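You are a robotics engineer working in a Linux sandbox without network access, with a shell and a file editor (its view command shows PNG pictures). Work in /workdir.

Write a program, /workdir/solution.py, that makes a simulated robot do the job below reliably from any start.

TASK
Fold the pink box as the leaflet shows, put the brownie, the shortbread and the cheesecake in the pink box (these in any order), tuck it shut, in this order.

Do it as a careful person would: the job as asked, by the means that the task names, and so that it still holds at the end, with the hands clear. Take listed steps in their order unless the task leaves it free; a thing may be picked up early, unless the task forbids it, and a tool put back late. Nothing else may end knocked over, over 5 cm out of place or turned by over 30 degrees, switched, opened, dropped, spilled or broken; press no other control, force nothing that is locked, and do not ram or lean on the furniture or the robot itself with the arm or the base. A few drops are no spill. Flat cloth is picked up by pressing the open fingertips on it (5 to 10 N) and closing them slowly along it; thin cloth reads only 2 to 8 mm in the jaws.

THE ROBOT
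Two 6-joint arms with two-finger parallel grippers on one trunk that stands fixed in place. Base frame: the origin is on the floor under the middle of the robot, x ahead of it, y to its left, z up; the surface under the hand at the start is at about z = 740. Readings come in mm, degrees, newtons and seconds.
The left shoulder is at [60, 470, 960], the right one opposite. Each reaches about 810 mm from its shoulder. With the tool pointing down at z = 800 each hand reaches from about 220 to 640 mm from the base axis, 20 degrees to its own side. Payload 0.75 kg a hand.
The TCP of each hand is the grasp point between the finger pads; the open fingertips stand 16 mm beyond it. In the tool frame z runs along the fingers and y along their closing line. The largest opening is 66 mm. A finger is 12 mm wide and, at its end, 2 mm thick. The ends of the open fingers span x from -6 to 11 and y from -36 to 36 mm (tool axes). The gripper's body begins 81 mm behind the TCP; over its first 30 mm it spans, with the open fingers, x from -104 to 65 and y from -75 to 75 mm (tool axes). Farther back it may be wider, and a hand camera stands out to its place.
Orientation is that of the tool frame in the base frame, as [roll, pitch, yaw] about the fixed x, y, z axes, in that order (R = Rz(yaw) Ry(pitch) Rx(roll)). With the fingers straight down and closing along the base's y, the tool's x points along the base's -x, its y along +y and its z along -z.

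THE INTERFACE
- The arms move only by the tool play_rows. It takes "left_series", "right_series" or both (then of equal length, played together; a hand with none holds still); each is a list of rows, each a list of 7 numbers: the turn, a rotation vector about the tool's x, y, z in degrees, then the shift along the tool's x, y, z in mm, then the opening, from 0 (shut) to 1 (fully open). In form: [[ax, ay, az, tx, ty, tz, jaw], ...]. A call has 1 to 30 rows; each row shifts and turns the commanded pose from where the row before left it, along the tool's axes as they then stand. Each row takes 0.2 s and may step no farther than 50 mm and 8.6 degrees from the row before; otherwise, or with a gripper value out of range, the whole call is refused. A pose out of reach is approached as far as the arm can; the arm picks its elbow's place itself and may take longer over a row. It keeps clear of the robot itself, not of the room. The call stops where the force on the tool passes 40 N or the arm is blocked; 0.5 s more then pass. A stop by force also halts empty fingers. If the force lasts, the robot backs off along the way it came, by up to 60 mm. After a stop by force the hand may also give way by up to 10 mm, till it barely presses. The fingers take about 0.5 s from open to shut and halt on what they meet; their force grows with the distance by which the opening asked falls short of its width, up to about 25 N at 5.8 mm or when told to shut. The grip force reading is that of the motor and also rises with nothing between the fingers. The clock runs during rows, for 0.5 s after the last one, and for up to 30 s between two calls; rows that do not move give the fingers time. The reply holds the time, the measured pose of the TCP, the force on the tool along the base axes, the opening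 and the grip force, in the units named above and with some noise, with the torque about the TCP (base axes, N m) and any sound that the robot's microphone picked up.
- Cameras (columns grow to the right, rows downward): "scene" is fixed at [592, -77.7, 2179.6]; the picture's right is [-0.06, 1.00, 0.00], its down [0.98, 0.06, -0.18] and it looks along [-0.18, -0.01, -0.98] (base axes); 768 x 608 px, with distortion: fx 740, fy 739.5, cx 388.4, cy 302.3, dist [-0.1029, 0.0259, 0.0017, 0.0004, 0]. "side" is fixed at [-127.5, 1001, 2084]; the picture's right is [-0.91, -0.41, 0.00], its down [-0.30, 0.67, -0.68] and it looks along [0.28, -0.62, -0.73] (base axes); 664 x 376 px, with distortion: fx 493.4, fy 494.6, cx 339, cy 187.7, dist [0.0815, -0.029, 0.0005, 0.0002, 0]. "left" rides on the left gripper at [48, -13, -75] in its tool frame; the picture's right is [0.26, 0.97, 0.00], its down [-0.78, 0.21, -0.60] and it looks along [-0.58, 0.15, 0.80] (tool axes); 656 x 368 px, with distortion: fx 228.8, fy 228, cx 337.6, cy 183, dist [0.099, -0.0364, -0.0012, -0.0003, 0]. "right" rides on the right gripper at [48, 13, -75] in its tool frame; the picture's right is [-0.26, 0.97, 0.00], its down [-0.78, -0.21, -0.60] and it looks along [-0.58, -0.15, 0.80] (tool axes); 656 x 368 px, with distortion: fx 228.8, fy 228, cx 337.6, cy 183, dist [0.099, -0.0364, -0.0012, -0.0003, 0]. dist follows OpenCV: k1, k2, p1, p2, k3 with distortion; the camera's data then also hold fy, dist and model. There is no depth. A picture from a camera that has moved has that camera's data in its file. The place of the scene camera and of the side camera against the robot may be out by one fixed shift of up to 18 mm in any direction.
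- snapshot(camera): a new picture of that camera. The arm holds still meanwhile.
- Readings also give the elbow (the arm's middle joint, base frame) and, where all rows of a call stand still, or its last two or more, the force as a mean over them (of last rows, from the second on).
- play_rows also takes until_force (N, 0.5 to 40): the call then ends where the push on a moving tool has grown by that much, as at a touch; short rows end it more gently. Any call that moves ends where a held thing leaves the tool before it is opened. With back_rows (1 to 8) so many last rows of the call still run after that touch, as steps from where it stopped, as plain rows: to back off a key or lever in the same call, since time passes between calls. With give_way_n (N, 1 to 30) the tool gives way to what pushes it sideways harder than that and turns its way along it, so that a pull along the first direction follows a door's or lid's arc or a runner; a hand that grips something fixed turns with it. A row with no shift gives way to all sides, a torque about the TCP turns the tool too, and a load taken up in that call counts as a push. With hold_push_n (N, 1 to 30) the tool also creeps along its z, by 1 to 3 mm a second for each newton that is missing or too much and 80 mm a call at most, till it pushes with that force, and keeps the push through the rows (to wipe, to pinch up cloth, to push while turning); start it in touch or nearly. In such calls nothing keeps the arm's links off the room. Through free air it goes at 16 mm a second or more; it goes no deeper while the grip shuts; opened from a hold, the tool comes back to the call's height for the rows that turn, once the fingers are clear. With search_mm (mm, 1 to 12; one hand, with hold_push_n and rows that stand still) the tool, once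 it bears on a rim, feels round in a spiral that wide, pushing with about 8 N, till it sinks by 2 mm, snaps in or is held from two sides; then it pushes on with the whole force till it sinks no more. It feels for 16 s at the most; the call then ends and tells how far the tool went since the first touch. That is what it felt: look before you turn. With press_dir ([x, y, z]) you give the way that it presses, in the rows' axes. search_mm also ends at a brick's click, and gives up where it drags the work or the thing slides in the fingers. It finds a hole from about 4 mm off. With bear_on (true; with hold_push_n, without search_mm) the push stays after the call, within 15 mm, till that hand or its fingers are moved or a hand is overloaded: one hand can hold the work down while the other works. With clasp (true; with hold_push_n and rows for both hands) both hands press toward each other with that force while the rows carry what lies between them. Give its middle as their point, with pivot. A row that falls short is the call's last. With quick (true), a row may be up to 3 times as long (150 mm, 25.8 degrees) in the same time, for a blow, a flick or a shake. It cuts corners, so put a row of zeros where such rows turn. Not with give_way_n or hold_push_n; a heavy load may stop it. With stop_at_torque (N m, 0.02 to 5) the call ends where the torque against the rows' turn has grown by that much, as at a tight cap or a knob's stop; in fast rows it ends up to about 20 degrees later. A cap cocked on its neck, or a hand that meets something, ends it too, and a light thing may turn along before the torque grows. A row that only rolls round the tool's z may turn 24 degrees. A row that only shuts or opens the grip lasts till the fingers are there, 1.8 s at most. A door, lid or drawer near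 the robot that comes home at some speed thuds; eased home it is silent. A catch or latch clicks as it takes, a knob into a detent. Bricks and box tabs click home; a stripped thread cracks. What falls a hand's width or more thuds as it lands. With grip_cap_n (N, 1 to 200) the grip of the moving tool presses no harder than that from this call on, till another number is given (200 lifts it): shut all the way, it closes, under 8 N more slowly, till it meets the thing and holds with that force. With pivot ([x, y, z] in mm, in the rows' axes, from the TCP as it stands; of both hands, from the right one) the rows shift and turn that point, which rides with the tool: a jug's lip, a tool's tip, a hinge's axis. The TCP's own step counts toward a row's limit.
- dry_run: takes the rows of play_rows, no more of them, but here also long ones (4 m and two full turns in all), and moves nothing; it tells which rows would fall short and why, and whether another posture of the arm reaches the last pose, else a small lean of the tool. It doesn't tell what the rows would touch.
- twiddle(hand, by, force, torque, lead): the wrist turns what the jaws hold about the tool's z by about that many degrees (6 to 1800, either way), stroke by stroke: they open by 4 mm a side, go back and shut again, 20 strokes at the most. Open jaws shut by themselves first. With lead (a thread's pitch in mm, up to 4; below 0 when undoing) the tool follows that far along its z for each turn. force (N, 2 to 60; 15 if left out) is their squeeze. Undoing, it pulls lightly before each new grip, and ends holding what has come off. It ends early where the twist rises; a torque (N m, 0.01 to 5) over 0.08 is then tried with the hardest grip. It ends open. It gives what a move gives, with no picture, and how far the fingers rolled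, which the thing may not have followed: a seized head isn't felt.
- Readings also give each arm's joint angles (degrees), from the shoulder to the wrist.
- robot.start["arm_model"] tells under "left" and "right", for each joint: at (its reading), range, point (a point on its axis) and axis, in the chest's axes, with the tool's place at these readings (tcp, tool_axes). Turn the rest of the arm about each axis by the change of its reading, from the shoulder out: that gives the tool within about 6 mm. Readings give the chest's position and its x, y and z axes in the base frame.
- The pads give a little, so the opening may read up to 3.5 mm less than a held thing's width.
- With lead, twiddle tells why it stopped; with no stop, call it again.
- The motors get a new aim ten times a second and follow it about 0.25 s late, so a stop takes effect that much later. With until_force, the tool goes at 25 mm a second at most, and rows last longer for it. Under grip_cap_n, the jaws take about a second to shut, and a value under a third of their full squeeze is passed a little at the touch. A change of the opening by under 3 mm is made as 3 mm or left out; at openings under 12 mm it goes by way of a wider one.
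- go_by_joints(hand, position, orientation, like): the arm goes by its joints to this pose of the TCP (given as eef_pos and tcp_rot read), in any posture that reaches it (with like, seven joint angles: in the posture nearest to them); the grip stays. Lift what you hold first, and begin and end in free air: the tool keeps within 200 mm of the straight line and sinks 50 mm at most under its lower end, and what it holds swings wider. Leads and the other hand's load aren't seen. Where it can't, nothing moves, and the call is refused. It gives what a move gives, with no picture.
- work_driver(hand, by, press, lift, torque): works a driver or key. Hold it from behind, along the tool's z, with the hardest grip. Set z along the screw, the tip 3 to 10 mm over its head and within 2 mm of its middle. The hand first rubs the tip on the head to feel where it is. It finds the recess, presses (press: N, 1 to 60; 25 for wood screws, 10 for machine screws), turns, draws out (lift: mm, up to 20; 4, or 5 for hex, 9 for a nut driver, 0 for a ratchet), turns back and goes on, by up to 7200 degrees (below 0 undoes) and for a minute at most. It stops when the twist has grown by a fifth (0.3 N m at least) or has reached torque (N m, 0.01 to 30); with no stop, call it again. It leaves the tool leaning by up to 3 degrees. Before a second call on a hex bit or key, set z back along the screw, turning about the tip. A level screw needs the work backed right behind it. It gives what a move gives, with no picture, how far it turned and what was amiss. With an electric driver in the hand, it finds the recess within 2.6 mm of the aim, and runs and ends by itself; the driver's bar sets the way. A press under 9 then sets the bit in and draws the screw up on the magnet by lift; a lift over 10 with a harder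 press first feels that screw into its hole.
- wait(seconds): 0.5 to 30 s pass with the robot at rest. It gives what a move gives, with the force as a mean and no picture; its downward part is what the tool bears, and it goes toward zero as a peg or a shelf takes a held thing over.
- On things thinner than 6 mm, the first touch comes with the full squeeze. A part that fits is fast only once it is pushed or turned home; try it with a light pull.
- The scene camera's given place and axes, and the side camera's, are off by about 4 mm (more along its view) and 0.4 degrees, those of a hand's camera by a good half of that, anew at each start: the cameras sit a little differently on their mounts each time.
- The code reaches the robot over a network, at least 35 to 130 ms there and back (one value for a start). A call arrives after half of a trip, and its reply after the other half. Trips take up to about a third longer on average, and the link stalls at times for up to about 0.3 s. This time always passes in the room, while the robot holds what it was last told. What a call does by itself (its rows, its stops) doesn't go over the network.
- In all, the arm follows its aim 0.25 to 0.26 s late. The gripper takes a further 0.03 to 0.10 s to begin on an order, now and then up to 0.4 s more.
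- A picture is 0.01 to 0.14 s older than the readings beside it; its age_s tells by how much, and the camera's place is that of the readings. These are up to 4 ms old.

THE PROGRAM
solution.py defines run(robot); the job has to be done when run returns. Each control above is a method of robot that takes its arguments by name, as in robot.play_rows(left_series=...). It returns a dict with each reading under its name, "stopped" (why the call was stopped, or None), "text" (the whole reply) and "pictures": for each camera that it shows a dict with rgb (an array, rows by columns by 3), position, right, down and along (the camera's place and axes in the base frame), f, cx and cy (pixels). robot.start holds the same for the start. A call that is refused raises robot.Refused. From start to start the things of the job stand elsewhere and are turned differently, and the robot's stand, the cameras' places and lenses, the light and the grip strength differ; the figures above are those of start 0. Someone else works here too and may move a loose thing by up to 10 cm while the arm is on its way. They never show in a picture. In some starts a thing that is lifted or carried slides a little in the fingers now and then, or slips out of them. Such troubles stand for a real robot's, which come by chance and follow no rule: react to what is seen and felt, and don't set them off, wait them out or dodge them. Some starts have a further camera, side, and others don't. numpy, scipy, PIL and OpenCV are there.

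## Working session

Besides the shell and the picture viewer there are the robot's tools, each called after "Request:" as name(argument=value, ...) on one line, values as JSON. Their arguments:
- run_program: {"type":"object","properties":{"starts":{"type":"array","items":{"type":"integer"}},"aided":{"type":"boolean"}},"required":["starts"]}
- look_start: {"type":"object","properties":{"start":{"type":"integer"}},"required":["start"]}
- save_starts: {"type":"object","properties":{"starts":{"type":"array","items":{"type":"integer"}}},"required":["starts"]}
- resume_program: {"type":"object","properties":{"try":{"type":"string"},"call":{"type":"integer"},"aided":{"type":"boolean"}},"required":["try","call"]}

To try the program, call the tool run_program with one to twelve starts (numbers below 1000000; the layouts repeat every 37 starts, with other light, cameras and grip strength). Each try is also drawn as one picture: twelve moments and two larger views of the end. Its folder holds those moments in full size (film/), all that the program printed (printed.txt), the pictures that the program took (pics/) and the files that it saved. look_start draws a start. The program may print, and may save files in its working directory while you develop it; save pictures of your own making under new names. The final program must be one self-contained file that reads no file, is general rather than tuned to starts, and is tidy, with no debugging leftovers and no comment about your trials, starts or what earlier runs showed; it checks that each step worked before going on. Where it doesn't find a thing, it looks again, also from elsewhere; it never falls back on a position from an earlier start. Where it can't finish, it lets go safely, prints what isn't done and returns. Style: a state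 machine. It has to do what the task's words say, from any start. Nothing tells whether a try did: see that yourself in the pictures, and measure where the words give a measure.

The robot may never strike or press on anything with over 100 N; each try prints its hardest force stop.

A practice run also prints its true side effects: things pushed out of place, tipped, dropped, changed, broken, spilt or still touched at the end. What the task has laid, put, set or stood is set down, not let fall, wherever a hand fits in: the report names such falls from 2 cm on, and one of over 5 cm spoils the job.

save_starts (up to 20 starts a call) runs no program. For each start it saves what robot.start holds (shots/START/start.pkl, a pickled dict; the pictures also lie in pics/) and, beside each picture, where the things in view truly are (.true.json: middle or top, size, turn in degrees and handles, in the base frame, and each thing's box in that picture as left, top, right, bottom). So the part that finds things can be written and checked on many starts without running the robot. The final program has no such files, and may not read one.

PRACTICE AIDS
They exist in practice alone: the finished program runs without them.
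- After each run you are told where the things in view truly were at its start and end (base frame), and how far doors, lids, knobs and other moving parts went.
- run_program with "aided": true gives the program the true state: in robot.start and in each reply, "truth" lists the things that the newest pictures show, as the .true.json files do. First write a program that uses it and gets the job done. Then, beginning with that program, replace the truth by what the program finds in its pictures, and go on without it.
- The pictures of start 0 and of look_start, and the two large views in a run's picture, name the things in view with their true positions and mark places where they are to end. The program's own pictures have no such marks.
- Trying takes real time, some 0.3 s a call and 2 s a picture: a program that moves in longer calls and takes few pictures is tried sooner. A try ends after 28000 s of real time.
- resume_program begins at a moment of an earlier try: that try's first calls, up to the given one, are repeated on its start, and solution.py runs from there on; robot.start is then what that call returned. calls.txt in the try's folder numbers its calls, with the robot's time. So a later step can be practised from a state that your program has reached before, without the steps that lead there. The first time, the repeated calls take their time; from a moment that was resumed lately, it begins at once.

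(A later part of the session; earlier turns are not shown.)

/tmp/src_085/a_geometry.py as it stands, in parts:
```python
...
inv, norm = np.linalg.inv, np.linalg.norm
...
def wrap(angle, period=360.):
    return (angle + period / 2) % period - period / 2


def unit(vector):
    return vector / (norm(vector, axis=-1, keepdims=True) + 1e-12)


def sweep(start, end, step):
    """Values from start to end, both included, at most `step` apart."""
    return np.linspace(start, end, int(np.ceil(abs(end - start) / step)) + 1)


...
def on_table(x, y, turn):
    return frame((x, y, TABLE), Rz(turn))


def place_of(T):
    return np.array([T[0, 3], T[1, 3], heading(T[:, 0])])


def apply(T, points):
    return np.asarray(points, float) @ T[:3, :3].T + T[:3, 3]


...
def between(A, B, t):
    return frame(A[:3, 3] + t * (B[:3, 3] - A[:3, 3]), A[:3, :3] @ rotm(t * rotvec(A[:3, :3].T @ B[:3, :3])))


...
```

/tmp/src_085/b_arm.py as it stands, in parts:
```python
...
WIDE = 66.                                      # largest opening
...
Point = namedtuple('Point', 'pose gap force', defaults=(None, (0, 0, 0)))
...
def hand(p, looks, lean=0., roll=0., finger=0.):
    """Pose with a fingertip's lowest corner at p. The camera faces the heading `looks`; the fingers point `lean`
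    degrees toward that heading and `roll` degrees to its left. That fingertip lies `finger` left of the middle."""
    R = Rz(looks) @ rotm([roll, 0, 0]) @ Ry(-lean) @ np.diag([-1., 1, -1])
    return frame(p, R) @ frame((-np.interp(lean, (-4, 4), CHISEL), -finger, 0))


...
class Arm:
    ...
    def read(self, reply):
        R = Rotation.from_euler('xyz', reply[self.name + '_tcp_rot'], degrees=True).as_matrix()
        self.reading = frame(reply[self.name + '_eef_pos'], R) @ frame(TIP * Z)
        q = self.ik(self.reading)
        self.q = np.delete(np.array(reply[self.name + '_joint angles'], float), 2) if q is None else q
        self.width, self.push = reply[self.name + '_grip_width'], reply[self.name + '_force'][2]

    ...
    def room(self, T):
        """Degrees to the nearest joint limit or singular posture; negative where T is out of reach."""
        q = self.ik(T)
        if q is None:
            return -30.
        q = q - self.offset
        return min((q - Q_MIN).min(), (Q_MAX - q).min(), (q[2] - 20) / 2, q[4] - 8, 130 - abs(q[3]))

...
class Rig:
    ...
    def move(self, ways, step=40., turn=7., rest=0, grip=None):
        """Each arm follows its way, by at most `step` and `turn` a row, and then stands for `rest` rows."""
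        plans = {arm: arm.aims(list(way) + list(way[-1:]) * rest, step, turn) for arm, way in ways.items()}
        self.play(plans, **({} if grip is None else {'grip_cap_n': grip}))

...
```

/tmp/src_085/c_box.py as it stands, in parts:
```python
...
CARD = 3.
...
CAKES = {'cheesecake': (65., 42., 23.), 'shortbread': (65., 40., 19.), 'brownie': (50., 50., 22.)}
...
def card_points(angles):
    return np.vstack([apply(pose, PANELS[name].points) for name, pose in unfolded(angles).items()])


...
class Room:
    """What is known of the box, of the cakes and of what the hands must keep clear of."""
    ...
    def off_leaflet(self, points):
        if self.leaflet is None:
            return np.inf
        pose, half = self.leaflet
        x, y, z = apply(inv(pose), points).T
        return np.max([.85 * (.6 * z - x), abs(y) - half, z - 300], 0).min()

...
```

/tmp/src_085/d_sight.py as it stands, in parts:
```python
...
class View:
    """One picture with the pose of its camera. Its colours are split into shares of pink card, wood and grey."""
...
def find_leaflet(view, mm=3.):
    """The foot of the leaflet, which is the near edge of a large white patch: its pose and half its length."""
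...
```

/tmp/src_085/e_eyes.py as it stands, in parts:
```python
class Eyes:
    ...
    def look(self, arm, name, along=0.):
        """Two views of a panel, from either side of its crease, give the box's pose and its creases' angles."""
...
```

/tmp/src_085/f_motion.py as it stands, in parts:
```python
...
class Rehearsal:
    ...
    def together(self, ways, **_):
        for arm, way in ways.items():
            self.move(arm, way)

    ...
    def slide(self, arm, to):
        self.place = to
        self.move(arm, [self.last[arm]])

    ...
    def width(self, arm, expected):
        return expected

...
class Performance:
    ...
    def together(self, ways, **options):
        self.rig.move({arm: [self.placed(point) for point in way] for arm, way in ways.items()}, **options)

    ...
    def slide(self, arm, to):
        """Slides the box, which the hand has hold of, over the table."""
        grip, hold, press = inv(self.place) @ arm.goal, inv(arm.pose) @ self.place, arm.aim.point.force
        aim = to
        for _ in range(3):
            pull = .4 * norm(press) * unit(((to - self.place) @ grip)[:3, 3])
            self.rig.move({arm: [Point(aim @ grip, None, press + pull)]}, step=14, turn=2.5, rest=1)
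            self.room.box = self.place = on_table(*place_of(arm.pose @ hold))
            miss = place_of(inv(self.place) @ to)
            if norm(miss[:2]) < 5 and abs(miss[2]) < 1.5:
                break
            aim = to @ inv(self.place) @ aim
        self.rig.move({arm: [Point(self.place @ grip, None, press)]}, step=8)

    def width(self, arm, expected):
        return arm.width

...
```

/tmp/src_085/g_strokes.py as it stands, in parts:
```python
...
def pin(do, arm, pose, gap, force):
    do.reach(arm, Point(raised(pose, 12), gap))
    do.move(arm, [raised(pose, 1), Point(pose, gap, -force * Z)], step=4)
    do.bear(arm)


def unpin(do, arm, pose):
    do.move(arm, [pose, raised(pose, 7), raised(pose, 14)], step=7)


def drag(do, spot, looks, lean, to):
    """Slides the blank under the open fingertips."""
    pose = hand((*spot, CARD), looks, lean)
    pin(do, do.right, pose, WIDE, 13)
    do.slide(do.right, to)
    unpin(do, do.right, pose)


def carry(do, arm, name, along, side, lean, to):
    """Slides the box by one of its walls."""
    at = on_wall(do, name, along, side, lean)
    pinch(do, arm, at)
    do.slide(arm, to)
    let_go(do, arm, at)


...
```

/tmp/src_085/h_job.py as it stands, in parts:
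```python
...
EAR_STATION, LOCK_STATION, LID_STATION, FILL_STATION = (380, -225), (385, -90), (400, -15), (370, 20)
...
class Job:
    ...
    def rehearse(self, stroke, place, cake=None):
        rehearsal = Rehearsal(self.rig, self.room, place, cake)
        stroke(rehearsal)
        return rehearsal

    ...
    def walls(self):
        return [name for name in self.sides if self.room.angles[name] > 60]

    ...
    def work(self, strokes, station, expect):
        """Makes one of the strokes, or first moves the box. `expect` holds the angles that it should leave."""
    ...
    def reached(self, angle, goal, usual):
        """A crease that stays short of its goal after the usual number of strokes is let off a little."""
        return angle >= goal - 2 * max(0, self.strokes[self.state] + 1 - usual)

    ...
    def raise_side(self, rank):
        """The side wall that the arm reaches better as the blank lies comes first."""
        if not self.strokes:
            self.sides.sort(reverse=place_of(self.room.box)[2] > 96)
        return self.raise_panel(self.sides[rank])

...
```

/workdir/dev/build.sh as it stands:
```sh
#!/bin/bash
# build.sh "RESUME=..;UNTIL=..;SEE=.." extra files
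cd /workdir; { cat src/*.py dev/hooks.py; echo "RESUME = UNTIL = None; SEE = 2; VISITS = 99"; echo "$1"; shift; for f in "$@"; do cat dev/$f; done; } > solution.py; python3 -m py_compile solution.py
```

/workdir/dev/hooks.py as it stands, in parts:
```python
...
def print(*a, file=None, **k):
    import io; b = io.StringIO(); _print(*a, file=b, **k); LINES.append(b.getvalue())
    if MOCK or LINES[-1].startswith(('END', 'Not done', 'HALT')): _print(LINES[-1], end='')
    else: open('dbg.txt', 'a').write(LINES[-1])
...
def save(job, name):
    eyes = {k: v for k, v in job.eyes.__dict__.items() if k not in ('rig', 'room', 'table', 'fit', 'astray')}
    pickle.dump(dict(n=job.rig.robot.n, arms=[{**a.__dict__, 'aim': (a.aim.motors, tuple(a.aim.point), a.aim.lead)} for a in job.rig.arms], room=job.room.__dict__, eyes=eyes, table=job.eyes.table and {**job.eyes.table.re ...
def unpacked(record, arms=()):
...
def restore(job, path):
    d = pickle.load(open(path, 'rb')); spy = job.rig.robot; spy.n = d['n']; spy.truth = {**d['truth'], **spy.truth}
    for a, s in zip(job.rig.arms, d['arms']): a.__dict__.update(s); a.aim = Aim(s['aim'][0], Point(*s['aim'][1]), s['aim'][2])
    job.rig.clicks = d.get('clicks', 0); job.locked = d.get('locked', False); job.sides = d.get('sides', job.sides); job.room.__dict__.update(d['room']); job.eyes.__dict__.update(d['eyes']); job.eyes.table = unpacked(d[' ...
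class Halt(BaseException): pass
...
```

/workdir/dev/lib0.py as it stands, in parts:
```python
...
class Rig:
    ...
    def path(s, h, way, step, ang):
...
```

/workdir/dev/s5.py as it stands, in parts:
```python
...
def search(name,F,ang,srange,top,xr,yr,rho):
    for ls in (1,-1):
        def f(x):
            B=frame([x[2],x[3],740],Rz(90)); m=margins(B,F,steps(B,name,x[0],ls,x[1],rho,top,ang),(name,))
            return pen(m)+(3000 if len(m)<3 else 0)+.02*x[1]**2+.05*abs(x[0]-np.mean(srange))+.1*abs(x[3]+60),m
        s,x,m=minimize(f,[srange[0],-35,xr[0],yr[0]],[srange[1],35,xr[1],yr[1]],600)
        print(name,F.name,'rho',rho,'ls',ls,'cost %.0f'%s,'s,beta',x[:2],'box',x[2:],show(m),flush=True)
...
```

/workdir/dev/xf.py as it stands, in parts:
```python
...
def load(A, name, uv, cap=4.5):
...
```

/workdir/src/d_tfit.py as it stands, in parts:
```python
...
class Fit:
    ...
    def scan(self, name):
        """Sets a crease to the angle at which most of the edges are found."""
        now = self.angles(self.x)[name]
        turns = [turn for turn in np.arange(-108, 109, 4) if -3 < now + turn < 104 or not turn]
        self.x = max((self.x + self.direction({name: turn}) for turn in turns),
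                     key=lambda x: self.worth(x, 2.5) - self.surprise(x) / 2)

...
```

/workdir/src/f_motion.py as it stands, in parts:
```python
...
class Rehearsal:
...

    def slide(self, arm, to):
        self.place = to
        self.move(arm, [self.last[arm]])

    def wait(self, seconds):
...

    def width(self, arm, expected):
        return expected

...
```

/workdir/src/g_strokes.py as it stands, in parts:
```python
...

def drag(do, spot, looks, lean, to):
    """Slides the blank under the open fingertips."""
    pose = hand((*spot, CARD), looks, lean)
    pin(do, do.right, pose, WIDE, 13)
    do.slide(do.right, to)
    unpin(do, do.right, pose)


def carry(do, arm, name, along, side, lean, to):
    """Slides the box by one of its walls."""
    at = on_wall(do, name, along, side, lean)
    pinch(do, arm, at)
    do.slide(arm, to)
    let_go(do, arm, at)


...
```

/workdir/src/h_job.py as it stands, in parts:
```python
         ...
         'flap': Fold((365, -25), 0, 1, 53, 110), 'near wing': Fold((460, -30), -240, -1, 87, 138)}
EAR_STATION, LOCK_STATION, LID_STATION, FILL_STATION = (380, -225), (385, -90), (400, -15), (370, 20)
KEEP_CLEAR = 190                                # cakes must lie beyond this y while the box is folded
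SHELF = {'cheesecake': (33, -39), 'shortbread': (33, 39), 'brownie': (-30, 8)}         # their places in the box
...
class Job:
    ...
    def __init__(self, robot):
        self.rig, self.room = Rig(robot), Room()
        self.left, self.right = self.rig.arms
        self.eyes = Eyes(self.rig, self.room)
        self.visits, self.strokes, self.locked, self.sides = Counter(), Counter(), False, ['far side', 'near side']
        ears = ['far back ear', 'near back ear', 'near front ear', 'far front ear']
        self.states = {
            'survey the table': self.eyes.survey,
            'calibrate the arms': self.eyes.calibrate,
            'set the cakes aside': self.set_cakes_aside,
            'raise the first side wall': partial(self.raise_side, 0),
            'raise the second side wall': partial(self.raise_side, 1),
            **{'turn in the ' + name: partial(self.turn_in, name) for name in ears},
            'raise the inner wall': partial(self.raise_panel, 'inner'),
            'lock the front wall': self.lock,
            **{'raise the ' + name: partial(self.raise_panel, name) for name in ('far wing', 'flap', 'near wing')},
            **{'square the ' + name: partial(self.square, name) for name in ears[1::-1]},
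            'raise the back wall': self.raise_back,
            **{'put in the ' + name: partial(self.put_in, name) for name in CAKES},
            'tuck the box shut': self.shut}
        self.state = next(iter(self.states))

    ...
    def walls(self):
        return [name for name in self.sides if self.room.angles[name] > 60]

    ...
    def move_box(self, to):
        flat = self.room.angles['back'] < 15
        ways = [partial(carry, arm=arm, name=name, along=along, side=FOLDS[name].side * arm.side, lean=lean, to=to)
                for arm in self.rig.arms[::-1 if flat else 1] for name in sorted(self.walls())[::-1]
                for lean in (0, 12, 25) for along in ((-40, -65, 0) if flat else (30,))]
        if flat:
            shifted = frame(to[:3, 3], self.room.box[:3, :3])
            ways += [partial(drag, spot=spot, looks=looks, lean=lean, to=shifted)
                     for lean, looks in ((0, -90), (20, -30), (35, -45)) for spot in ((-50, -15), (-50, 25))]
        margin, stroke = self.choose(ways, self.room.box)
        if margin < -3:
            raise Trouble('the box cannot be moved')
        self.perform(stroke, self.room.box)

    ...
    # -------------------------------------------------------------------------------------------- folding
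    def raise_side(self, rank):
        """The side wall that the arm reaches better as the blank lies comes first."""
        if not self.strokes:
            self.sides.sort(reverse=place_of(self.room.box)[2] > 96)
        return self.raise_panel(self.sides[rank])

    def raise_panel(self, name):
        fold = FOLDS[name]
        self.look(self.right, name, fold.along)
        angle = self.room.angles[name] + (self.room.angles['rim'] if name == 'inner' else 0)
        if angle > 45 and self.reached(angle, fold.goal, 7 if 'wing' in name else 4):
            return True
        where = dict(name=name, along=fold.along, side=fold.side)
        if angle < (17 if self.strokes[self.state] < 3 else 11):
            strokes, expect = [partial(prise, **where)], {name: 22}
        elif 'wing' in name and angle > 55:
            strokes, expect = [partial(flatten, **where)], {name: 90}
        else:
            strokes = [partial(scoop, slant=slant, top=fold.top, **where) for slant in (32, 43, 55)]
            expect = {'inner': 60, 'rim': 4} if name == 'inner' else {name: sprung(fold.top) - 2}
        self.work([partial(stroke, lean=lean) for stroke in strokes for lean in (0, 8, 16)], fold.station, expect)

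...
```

```bash
cd /workdir && cat > dev/lay.py <<'E'
import sys,json,os; sys.path.insert(0,'/workdir/dev'); from lg import *
def layout(S):
    st=pickle.load(open(f'/workdir/shots/{S}/start.pkl','rb')); th={t['name']:t for t in json.load(open(f'/workdir/shots/{S}/pics/000_scene.true.json'))['things']}
    return st,th
if __name__=='__main__':
  for S in range(37):
    st,th=layout(S); b=th['pink box']; lf=find_leaflet(View(st['pictures']['scene'])); r=Room(); r.leaflet=lf; B=on_table(*b['centre'][:2],b['yaw']-90)
    print(S,place_of(B).round(),lf and (place_of(lf[0]).round(),round(lf[1])),'off %.0f'%r.off_leaflet(apply(B,card_points(r.angles))),[n for n in th if not n.startswith('pink') and n not in CAKES and 'leaflet' not in n])
E
python3 dev/lay.py
```

```text
0 [ 382. -159.   66.] (array([ 656., -252.,  -19.]), 168) off 117 []
1 [ 332. -191.   96.] (array([ 639., -216.,    6.]), 200) off 136 []
2 [441. -74.  82.] (array([722., -48.,  -3.]), 217) off 109 []
3 [ 353. -283.   87.] (array([ 638., -356.,   -6.]), 205) off 123 []
4 [ 390. -278.   64.] (array([ 634., -280.,   -4.]), 215) off 56 []
5 [378. -94.  95.] (array([765., -32.,  10.]), 141) off 205 []
6 [ 341. -159.  101.] (array([ 638., -222.,   -9.]), 216) off 67 []
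7 [ 469. -137.  106.] (array([752., -60.,   3.]), 217) off 84 []
8 [ 403. -156.   89.] (array([ 710., -282.,   -5.]), 214) off 140 []
9 [426. -46.  78.] (array([ 669., -146.,  -15.]), 215) off 97 []
10 [ 344. -248.  110.] (array([ 588., -342.,   -4.]), 193) off 8 []
11 [ 449. -212.   76.] (array([ 666., -306.,    6.]), 175) off 26 []
12 [ 339. -192.   91.] (array([ 702., -196.,    0.]), 122) off 187 []
13 [459. -42.  80.] (array([ 732., -174.,   -2.]), 211) off 102 []
14 [ 411. -153.  105.] (array([ 686., -330.,   -1.]), 214) off 59 []
15 [ 431. -188.   92.] (array([ 728., -216.,   -3.]), 136) off 121 []
16 [ 363. -134.   56.] (array([ 608., -252.,   -0.]), 214) off 46 []
17 [ 436. -129.   53.] (array([698., -98.,  -2.]), 214) off 58 []
18 [335. -12.  92.] (array([615., -12.,  -3.]), 214) off 104 []
19 [428. -98.  70.] (array([ 603., -102.,   -7.]), 215) off 8 []
20 [ 427. -208.   72.] (array([ 714., -104.,    8.]), 143) off 99 []
21 [ 341. -211.   96.] (array([ 633., -242.,    6.]), 218) off 123 []
22 [ 393. -294.   94.] (array([ 624., -174.,    2.]), 217) off 75 []
23 [396. -62.  88.] (array([657.,  52., -20.]), 210) off 38 []
24 [ 457. -237.  126.] (array([ 722., -175.,   11.]), 149) off 40 []
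25 [ 302. -167.   74.] (array([ 651., -217.,  -18.]), 217) off 172 []
26 [ 472. -159.   65.] (array([ 660., -152.,   -2.]), 214) off 8 []
27 [ 460. -187.   70.] (array([ 681., -259.,   -1.]), 212) off 40 []
28 [ 391. -136.   83.] (array([ 663., -138.,    3.]), 214) off 94 []
29 [ 464. -276.   81.] (array([ 728., -265.,  -13.]), 205) off 91 []
30 [300. -71.  89.] (array([584., -30.,  -1.]), 142) off 120 []
31 [ 366. -135.   56.] (array([705., -58.,   8.]), 148) off 123 []
32 [ 426. -125.   88.] (array([ 642., -314.,   -2.]), 217) off 69 []
33 [ 285. -184.   84.] (array([ 650., -164.,   12.]), 212) off 159 []
34 [461. -94.  90.] (array([ 640., -194.,    5.]), 214) off 18 []
35 [ 446. -186.   68.] (array([748., -25.,  -6.]), 162) off 97 []
36 [412. -78.  58.] (array([ 676., -108.,   17.]), 120) off 38 []
```

```bash
cd /workdir && python3 - <<'E'
import sys; sys.path.insert(0,'dev'); from ed import *
sub(F,'''    def slide(self, arm, to):
        self.place = to
        self.move(arm, [self.last[arm]])
''','''    def slide(self, arms, to):
        for self.place in [between(self.place, to, t) for t in (.5, 1)]:
            self.together({arm: [self.last[arm]] for arm in arms})
''')
cut(F,'''    def slide(self, arm, to):
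        """Slides the box, which''','''    def width(self, arm, expected):
        return arm.width''','''    def slide(self, arms, to):
        """Slides the box, which these hands have hold of, over the table."""
        holds = {arm: (inv(self.place) @ arm.goal, arm.aim.point.force) for arm in arms}
        in_hand, aim = inv(arms[0].pose) @ self.place, self.place
        for _ in range(3):
            last, aim, ways = aim, to @ inv(self.place) @ aim, {}
            far = max(norm(((aim - last) @ grip)[:3, 3]) for grip, _ in holds.values())
            shares = sweep(0, 1, 1 / (1 + far / 13 + abs(place_of(inv(last) @ aim)[2]) / 6))[1:]
            for arm, (grip, press) in holds.items():
                pull = .4 * norm(press) * unit(((aim - last) @ grip)[:3, 3])
                ways[arm] = [Point(between(last, aim, t) @ grip, None, press + pull) for t in shares]
            self.rig.move(ways, step=14, turn=2.5, rest=1)
            self.room.box = self.place = on_table(*place_of(arms[0].pose @ in_hand))
            miss = place_of(inv(self.place) @ to)
            if norm(miss[:2]) < 5 and abs(miss[2]) < 1.5:
                break
        self.rig.move({arm: [Point(self.place @ grip, None, press)] for arm, (grip, press) in holds.items()}, step=8)

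''')
cut(G,'def drag(do','def carry(do','''def drag(do, pins, to):
    """Slides the blank under open fingertips. It takes both hands to turn it."""
    for arm, pose in pins.items():
        pin(do, arm, pose, WIDE, 13)
    do.slide(list(pins), to)
    for arm, pose in pins.items():
        unpin(do, arm, pose)


''')
sub(G,'do.slide(arm, to)','do.slide([arm], to)')
E
cat > /tmp/t1.py <<'E'
import sys; sys.path.insert(0,'/workdir/dev'); from stn import *; from lay import layout
L,R=job.left,job.right
def two(to): return [partial(drag,pins={R:hand((u,0,CARD),rl,rn),L:hand((65,0,CARD),ll,ln)},to=to) for ll,ln in ((180,10),(180,25),(180,38),(180,46)) for u,rl,rn in ((-200,0,0),(-200,0,20),(-200,0,-20),(-170,0,35))]
for S in range(37):
    st,th=layout(S); b=th['pink box']; job.room.leaflet=find_leaflet(View(st['pictures']['scene'])); B=on_table(*b['centre'][:2],b['yaw']-90)
    out=[]
    for to in (on_table(325,-200,90),on_table(340,-160,90)):
        ms=[job.rehearse(s,B).margin for s in two(to)]; k=next((i for i,m in enumerate(ms) if m>=16),np.argmax(ms)); out.append((int(k),round(ms[k])))
    print(S,place_of(B).round(),out)
E
dev/build.sh "SEE=2"; python3 /tmp/t1.py
```

```text
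0 [ 382. -159.   66.] [(12, -19), (12, -19)]
1 [ 332. -191.   96.] [(8, 34), (4, 22)]
2 [441. -74.  82.] [(8, 34), (4, 31)]
3 [ 353. -283.   87.] [(0, -90), (0, -90)]
4 [ 390. -278.   64.] [(0, -90), (0, -90)]
5 [378. -94.  95.] [(8, 34), (4, 36)]
6 [ 341. -159.  101.] [(8, 32), (4, 36)]
7 [ 469. -137.  106.] [(8, 30), (8, 30)]
8 [ 403. -156.   89.] [(8, 29), (8, 29)]
9 [426. -46.  78.] [(8, 34), (4, 36)]
10 [ 344. -248.  110.] [(12, 20), (12, 20)]
11 [ 449. -212.   76.] [(0, -90), (0, -90)]
12 [ 339. -192.   91.] [(8, 34), (8, 36)]
13 [459. -42.  80.] [(8, 34), (4, 34)]
14 [ 411. -153.  105.] [(8, 34), (4, 24)]
15 [ 431. -188.   92.] [(12, 8), (12, 8)]
16 [ 363. -134.   56.] [(12, -29), (12, -29)]
17 [ 436. -129.   53.] [(0, -90), (0, -90)]
18 [335. -12.  92.] [(8, 34), (4, 36)]
19 [428. -98.  70.] [(12, 8), (12, 8)]
20 [ 427. -208.   72.] [(0, -90), (0, -90)]
21 [ 341. -211.   96.] [(8, 29), (8, 29)]
22 [ 393. -294.   94.] [(0, -90), (0, -90)]
23 [396. -62.  88.] [(8, 34), (4, 36)]
24 [ 457. -237.  126.] [(12, -26), (12, -26)]
25 [ 302. -167.   74.] [(4, 1), (4, 1)]
26 [ 472. -159.   65.] [(0, -90), (0, -90)]
27 [ 460. -187.   70.] [(0, -90), (0, -90)]
28 [ 391. -136.   83.] [(8, 34), (4, 21)]
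29 [ 464. -276.   81.] [(0, -90), (0, -90)]
30 [300. -71.  89.] [(8, 34), (4, 36)]
31 [ 366. -135.   56.] [(0, -90), (0, -90)]
32 [ 426. -125.   88.] [(8, 33), (4, 16)]
33 [ 285. -184.   84.] [(6, 7), (6, 7)]
34 [461. -94.  90.] [(8, 34), (4, 20)]
35 [ 446. -186.   68.] [(0, -90), (0, -90)]
36 [412. -78.  58.] [(8, -9), (8, -9)]
```

```bash
cd /workdir && grep -A40 "Done: set the cakes" runs/085_start10/dbg.txt | cut -c1-120
```

```text
Done: set the cakes aside
    look 114 near side [ 344. -246.  110.] NS=0 
  > 114 229s drag (-50, -15) -90 0 [ 388. -272.  110.] margin 86
    look 129 near side [ 378. -258.  106.] NS=0 
  > 129 254s drag (-50, -15) -90 0 [ 388. -272.  106.] margin 94
    look 141 near side [ 386. -266.  105.] NS=0 
  > 141 276s prise near side -55 -1 16 margin 15
    look 164 near side [ 408. -265.  102.] NS=23 
  > 164 338s drag (-50, -15) -90 0 [ 388. -200.  102.] margin 86
    look 179 near side [ 394. -212.  103.] NS=23 
  > 179 385s drag (-50, -15) -90 0 [ 388. -248.  103.] margin 98
    look 194 near side [ 392. -245.  102.] NS=23 
  > 194 430s drag (-50, -15) -90 0 [ 388. -224.  103.] margin 100
    look 209 near side [ 386. -226.  103.] NS=23 
  > 209 477s drag (-50, -15) -90 0 [ 388. -236.  103.] margin 100
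    look 225 near side [ 387. -233.  103.] NS=23 
  > 225 523s drag (-50, -15) -90 0 [ 388. -236.  103.] margin 100
    look 238 near side [ 387. -235.  103.] NS=23 
  > 238 566s drag (-50, -15) -90 0 [ 388. -248.  103.] margin 98
    look 249 near side [ 382. -245.  103.] NS=23 
  > 249 607s drag (-50, -15) -90 0 [ 388. -236.  103.] margin 96
    look 264 near side [ 386. -241.  103.] NS=23 
  > 264 652s drag (-50, -15) -90 0 [ 388. -236.  103.] margin 99
    look 279 near side [ 384. -241.  103.] NS=23 
  > 279 698s drag (-50, -15) -90 0 [ 388. -236.  103.] margin 98
```

```bash
cd /workdir && cat > /tmp/t1.py <<'E'
import sys; sys.path.insert(0,'/workdir/dev'); from stn import *
L,R=job.left,job.right; job.room.table_from=200
def swivel(do,lean,rl,rn,spot): drag(do,{do.right:hand((*spot,CARD),rl,rn),do.left:hand((65,0,CARD),180,lean)},on_table(*do.place[:2,3],90))
for turn in (52,127):
  for ln,rl,rn,spot in ((25,0,0,(-200,0)),(25,0,15,(-200,0)),(35,0,15,(-200,0)),(35,0,15,(-190,-30))):
    print(turn,ln,rl,rn,spot); scan([[partial(swivel,lean=ln,rl=rl,rn=rn,spot=spot)]],range(340,441,25),range(-160,1,20),turn)
E
python3 /tmp/t1.py
```

```text
52 25 0 0 (-200, 0)
      -160 -140 -120 -100  -80  -60  -40  -20    0
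  340  -90  -90  -23  -23  -23  -23  -23  -23  -23
  365  -90  -90  -90  -13    0    0    0    0    0
  390  -90  -90  -90  -90  -20    4    4    4    4
  415  -90  -90  -90  -90  -90  -90    0   16   27
  440  -90  -90  -90  -90  -90  -90  -90  -10    8
52 25 0 15 (-200, 0)
      -160 -140 -120 -100  -80  -60  -40  -20    0
  340  -90  -90  -21  -21  -21  -21  -21  -21  -21
  365  -90  -90  -90  -13   -8   -8   -8   -8   -8
  390  -90  -90  -90  -90  -20   -5   -5   -5   -5
  415  -90  -90  -90  -90  -90  -90    0   16   19
  440  -90  -90  -90  -90  -90  -90  -90  -10    8
52 35 0 15 (-200, 0)
      -160 -140 -120 -100  -80  -60  -40  -20    0
  340  -90  -90  -21  -21  -21  -21  -21  -21  -21
  365  -90  -90  -90   -9   -8   -8   -8   -8   -8
  390  -90  -90  -90  -90  -16   -5   -5   -5   -5
  415  -90  -90  -90  -90  -90  -90   -3   10   19
  440  -90  -90  -90  -90  -90  -90  -90  -18    0
52 35 0 15 (-190, -30)
      -160 -140 -120 -100  -80  -60  -40  -20    0
  340  -90  -90  -12   -9   -8   -8   -8   -8   -8
  365  -90  -90  -90   -8    0    0    0    0    0
  390  -90  -90  -90  -90  -16    4   16   21   24
  415  -90  -90  -90  -90  -90  -90   -3   10   21
  440  -90  -90  -90  -90  -90  -90  -90  -18    0
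127 25 0 0 (-200, 0)
      -160 -140 -120 -100  -80  -60  -40  -20    0
  340   15   15   15   15   15   15   15   15   15
  365   25   38   39   39   39   39   37   29   22
  390   12   28   40   50   58   50   42   34   27
  415   -7   14   28   40   49   55   48   40   33
  440  -90   -6   14   28   39   40   33   25   14
127 25 0 15 (-200, 0)
      -160 -140 -120 -100  -80  -60  -40  -20    0
  340   15   15   15   15   15   15   15   15   15
  365   25   38   39   39   39   39   37   29   22
  390   12   28   40   50   58   50   42   34   27
  415   -7   14   28   40   49   47   42   35   28
  440  -90   -6   14   28   36   31   24   15    4
127 35 0 15 (-200, 0)
      -160 -140 -120 -100  -80  -60  -40  -20    0
  340    4    4    4    4    4    2   -2   -5   -7
  365   29   29   24   17    8    1   -5  -10  -13
  390   30   39   28   19   10    2   -5  -13  -19
  415   18   30   33   23   14    5   -2  -10  -17
  440    2   18   29   29   19   11    3   -3   -9
127 35 0 15 (-190, -30)
      -160 -140 -120 -100  -80  -60  -40  -20    0
  340    4    4    4    4    4    2   -2   -5   -7
  365   29   29   24   17    8    1   -5  -10  -13
  390   30   39   28   19   10    2   -5  -13  -19
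  415   18   30   33   23   14    5   -2  -10  -17
  440    2   18   26   20   12    2  -16  -90  -90
```

```bash
cd /workdir && cp /tmp/src_085/f_motion.py /tmp/src_085/g_strokes.py src/ && python3 - <<'E'
import sys; sys.path.insert(0,'dev'); from ed import *
cut(F,'''        aim = to
        for _ in range(3):
            pull''','''            self.room.box = self.place''','''        aim = self.place
        for _ in range(3):
            last, aim = aim, to @ inv(self.place) @ aim
            pull = .4 * norm(press) * unit(((aim - last) @ grip)[:3, 3])
            shares = sweep(0, 1, 10 / (1 + abs(place_of(inv(last) @ aim)[2])))[1:]
            way = [Point(between(last, aim, t) @ grip, None, press + pull) for t in shares]
            self.rig.move({arm: way}, step=14, turn=2.5, rest=1)
''')
sub(F,'''                break
            aim = to @ inv(self.place) @ aim
''','''                break
''')
sub(G,'''def carry(do''','''def swivel(do, lean):
    """Turns the flat blank square to the table, about the left hand's fingertips."""
    def pivot():
        return hand((0, 0, CARD), -60 - place_of(do.place)[2], lean)

    pin(do, do.left, pivot(), 0, 11)
    drag(do, (-210, -30), 0, 0, on_table(*do.place[:2, 3], 90))
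    unpin(do, do.left, pivot())


def carry(do''')
E
dev/build.sh "SEE=2"; cat > /tmp/t1.py <<'E'
import sys; sys.path.insert(0,'/workdir/dev'); from stn import *
L,R=job.left,job.right; job.room.table_from=200
for turn in (52,127):
  for ln in (20,32):
    print(turn,ln); scan([[partial(swivel,lean=ln)]],range(340,441,25),range(-160,1,20),turn)
E
python3 /tmp/t1.py
```

```text
52 20
      -160 -140 -120 -100  -80  -60  -40  -20    0
  340  -90  -90   -7   -7   -7   -7   -7   -7   -7
  365  -90  -90   -6    1    1    1    1    1    1
  390  -90  -90  -90    3   22   22   22   22   22
  415  -90  -90  -90  -90    8   25   27   27   27
  440  -90  -90  -90  -90  -19   11   27   27   27
52 32
      -160 -140 -120 -100  -80  -60  -40  -20    0
  340   -7   -7   -7   -7   -7   -7   -7   -7   -7
  365   -2    1    1    1    1    1    1    1    1
  390  -90    5   22   22   22   22   22   22   22
  415  -90  -12   11   26   38   47   46   38   30
  440  -90  -90   -5   14   28   39   49   47   40
127 20
      -160 -140 -120 -100  -80  -60  -40  -20    0
  340  -90  -90   10   26   26   26   26   26   26
  365  -90  -90   -6   17   26   26   26   26   26
  390  -90  -90  -90    3   22   26   26   26   25
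  415  -90  -90  -90  -90    8   25   25   15    0
  440  -90  -90  -90  -90  -19   11   -1  -90  -90
127 32
      -160 -140 -120 -100  -80  -60  -40  -20    0
  340    9   26   39   48   43   33   24   15    8
  365   -2   17   31   43   49   39   30   22   14
  390  -90    5   22   35   46   46   37   29   22
  415  -90  -12   11   26   38   33   25   15    0
  440  -90  -90   -5   14   21   12   -1  -90  -90
```

```bash
cd /workdir && python3 - <<'E'
import sys; sys.path.insert(0,'dev'); from ed import *
sub(H,"EAR_STATION, LOCK_STATION, LID_STATION, FILL_STATION = (380, -225), (385, -90), (400, -15), (370, 20)",
"TURN_STATION, EAR_STATION, LOCK_STATION = (395, -85), (380, -225), (385, -90)\nLID_STATION, FILL_STATION = (400, -15), (370, 20)")
sub(H,"self.visits, self.strokes, self.locked, self.sides = Counter(), Counter(), False, ['far side', 'near side']","self.visits, self.strokes, self.locked = Counter(), Counter(), False")
sub(H,"""            'raise the first side wall': partial(self.raise_side, 0),
            'raise the second side wall': partial(self.raise_side, 1),
""","""            'lay the blank straight': self.lay_straight,
            **{'raise the ' + name: partial(self.raise_panel, name) for name in SIDES},
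""")
sub(H,"return [name for name in self.sides if","return [name for name in SIDES if")
sub(H,"KEEP_CLEAR = 190","SIDES = 'far side', 'near side'\nKEEP_CLEAR = 190")
cut(H,"    def raise_side(self","    def raise_panel",'''    def lay_straight(self):
        self.look(self.right, 'base')
        if self.reached(-abs(wrap(place_of(self.room.box)[2] - 90)), -6, 2):
            return True
        self.work([partial(swivel, lean=lean) for lean in (32, 20)], TURN_STATION, {})

''')
sub(H,"for name in sorted(self.walls())[::-1]","for name in self.walls()[::-1]")
sub(H,"""        if flat:
            shifted""","""        if flat and (not ways or norm((to - self.room.box)[:3, 3]) > 30):
            shifted""")
sub(K,"sides=job.sides, ","")
sub(K,"job.sides = d.get('sides', job.sides); ","")
sub(K,"{'raise the far side': 'raise the first side wall', 'raise the near side': 'raise the second side wall'}.get(d['state'], d['state'])","{'raise the first side wall': 'lay the blank straight'}.get(d['state'], d['state'])")
E
dev/build.sh "SEE=0;UNTIL='turn in the far back ear'"; (python3 dev/mock2.py $(seq 0 2 36) > /tmp/m0.txt 2>&1 &) ; timeout 560 python3 dev/mock2.py $(seq 1 2 36) > /tmp/m1.txt 2>&1; sleep 15; cat > dev/mk.py <<'E'
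import re,sys
for f in sys.argv[1:]:
    for blk in open(f).read().split('#### start ')[1:]:
        L=blk.split('\n'); out=[]
        for l in L[1:]:
            m=re.match(r'\s*> \d+ \d+s (\w+) (.*)margin (.*)',l)
            if m:
                t=re.search(r'\[(.*)\]',m.group(2)); n=m.group(1) if m.group(1)!='steadied' else m.group(2).split()[0]
                out.append(n[:5]+(('('+','.join(t.group(1).replace('.',' ').split())+')') if t and n in('drag','carry') else '')+m.group(3))
            elif l.startswith(('Trouble','Not done','END crash','Traceback')): out.append('**'+l[:110])
            elif l.startswith('Done'): out.append('|')
        print(L[0],' '.join(out).replace('| |','|'))
E
python3 dev/mk.py /tmp/m0.txt /tmp/m1.txt
```

```text
1 | move_63 move_27 | prise30 scoop21 | carry(460,-200,90)26 prise59 scoop24 |
3 | move_7 move_48 move_6 move_47 | drag(325,-200,88)74 prise43 scoop46 | carry(460,-200,90)26 prise59 scoop24 |
5 | move_16 | drag(325,-200,95)84 prise24 scoop11 | carry(460,-200,90)26 prise59 scoop24 |
7 | move_22 | drag(395,-85,106)60 swive41 | drag(325,-200,90)48 prise31 scoop29 | carry(460,-200,90)26 prise23 scoop24 |
9 | move_47 move_25 | drag(395,-85,78)63 swive28 | drag(325,-200,89)81 prise36 scoop25 | carry(460,-200,90)26 prise59 scoop27 |
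11 | move_90 move_5 | drag(395,-85,76)86 swive41 | drag(325,-200,89)71 prise36 scoop25 | carry(460,-200,90)26 prise59 scoop24 |
13 | move_43 move_6 | drag(395,-85,80)34 swive48 | drag(325,-200,89)60 prise32 scoop32 | carry(460,-200,90)26 prise37 scoop27 |
15 | move_34 move_15 move_7 | drag(325,-200,92)63 prise32 scoop19 | carry(460,-200,90)26 prise38 scoop27 |
17 | move_43 move_8 | drag(395,-85,53)87 swive7 | drag(325,-200,91)77 prise33 scoop20 | carry(460,-200,90)26 prise59 scoop27 |
19 | move_42 | drag(395,-85,69)81 swive43 | drag(325,-200,89)77 prise35 scoop17 | drag(460,-200,89)51 prise55 scoop26 |
21 | move_15 move_55 move_29 | prise17 drag(325,-200,96)84 scoop17 | carry(460,-200,90)26 prise59 scoop24 |
23 | | drag(325,-200,89)69 prise36 scoop24 | carry(460,-200,90)26 prise59 scoop27 |
25 | move_35 move_43 move_16 | drag(395,-85,74)62 swive43 | drag(325,-200,88)66 prise36 scoop25 | carry(424,-200,90)56 prise38 scoop18 |
27 | move_33 move_24 | drag(395,-85,70)88 swive41 | drag(325,-200,89)71 prise36 scoop25 | carry(460,-200,90)26 prise59 scoop24 |
29 | move_6 move_20 | drag(395,-85,81)85 swive41 | drag(325,-200,89)52 prise36 scoop24 | carry(460,-200,90)26 prise29 scoop27 |
31 | move_37 | drag(395,-85,56)92 swive40 | drag(325,-200,90)64 prise34 scoop21 | carry(460,-200,90)26 prise59 scoop27 |
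33 | move_27 move_4 | drag(395,-85,83)51 swive37 | drag(325,-200,89)66 prise36 scoop25 | carry(460,-200,90)26 prise59 scoop27 |
35 | move_43 move_7 | drag(395,-85,68)89 swive42 | drag(325,-200,88)71 prise36 scoop25 | carry(460,-200,90)26 prise59 scoop24 |
```

```bash
cd /workdir && sleep 20; pgrep -f mock2; python3 dev/mk.py /tmp/m0.txt; tail -3 /tmp/m0.txt | cut -c1-300; dev/build.sh "SEE=2;VISITS=12"
```

```text
12202
```

```bash
cd /workdir && pkill -f mock2; sleep 1; python3 dev/mk.py /tmp/m0.txt
```

```text
(no output)
```

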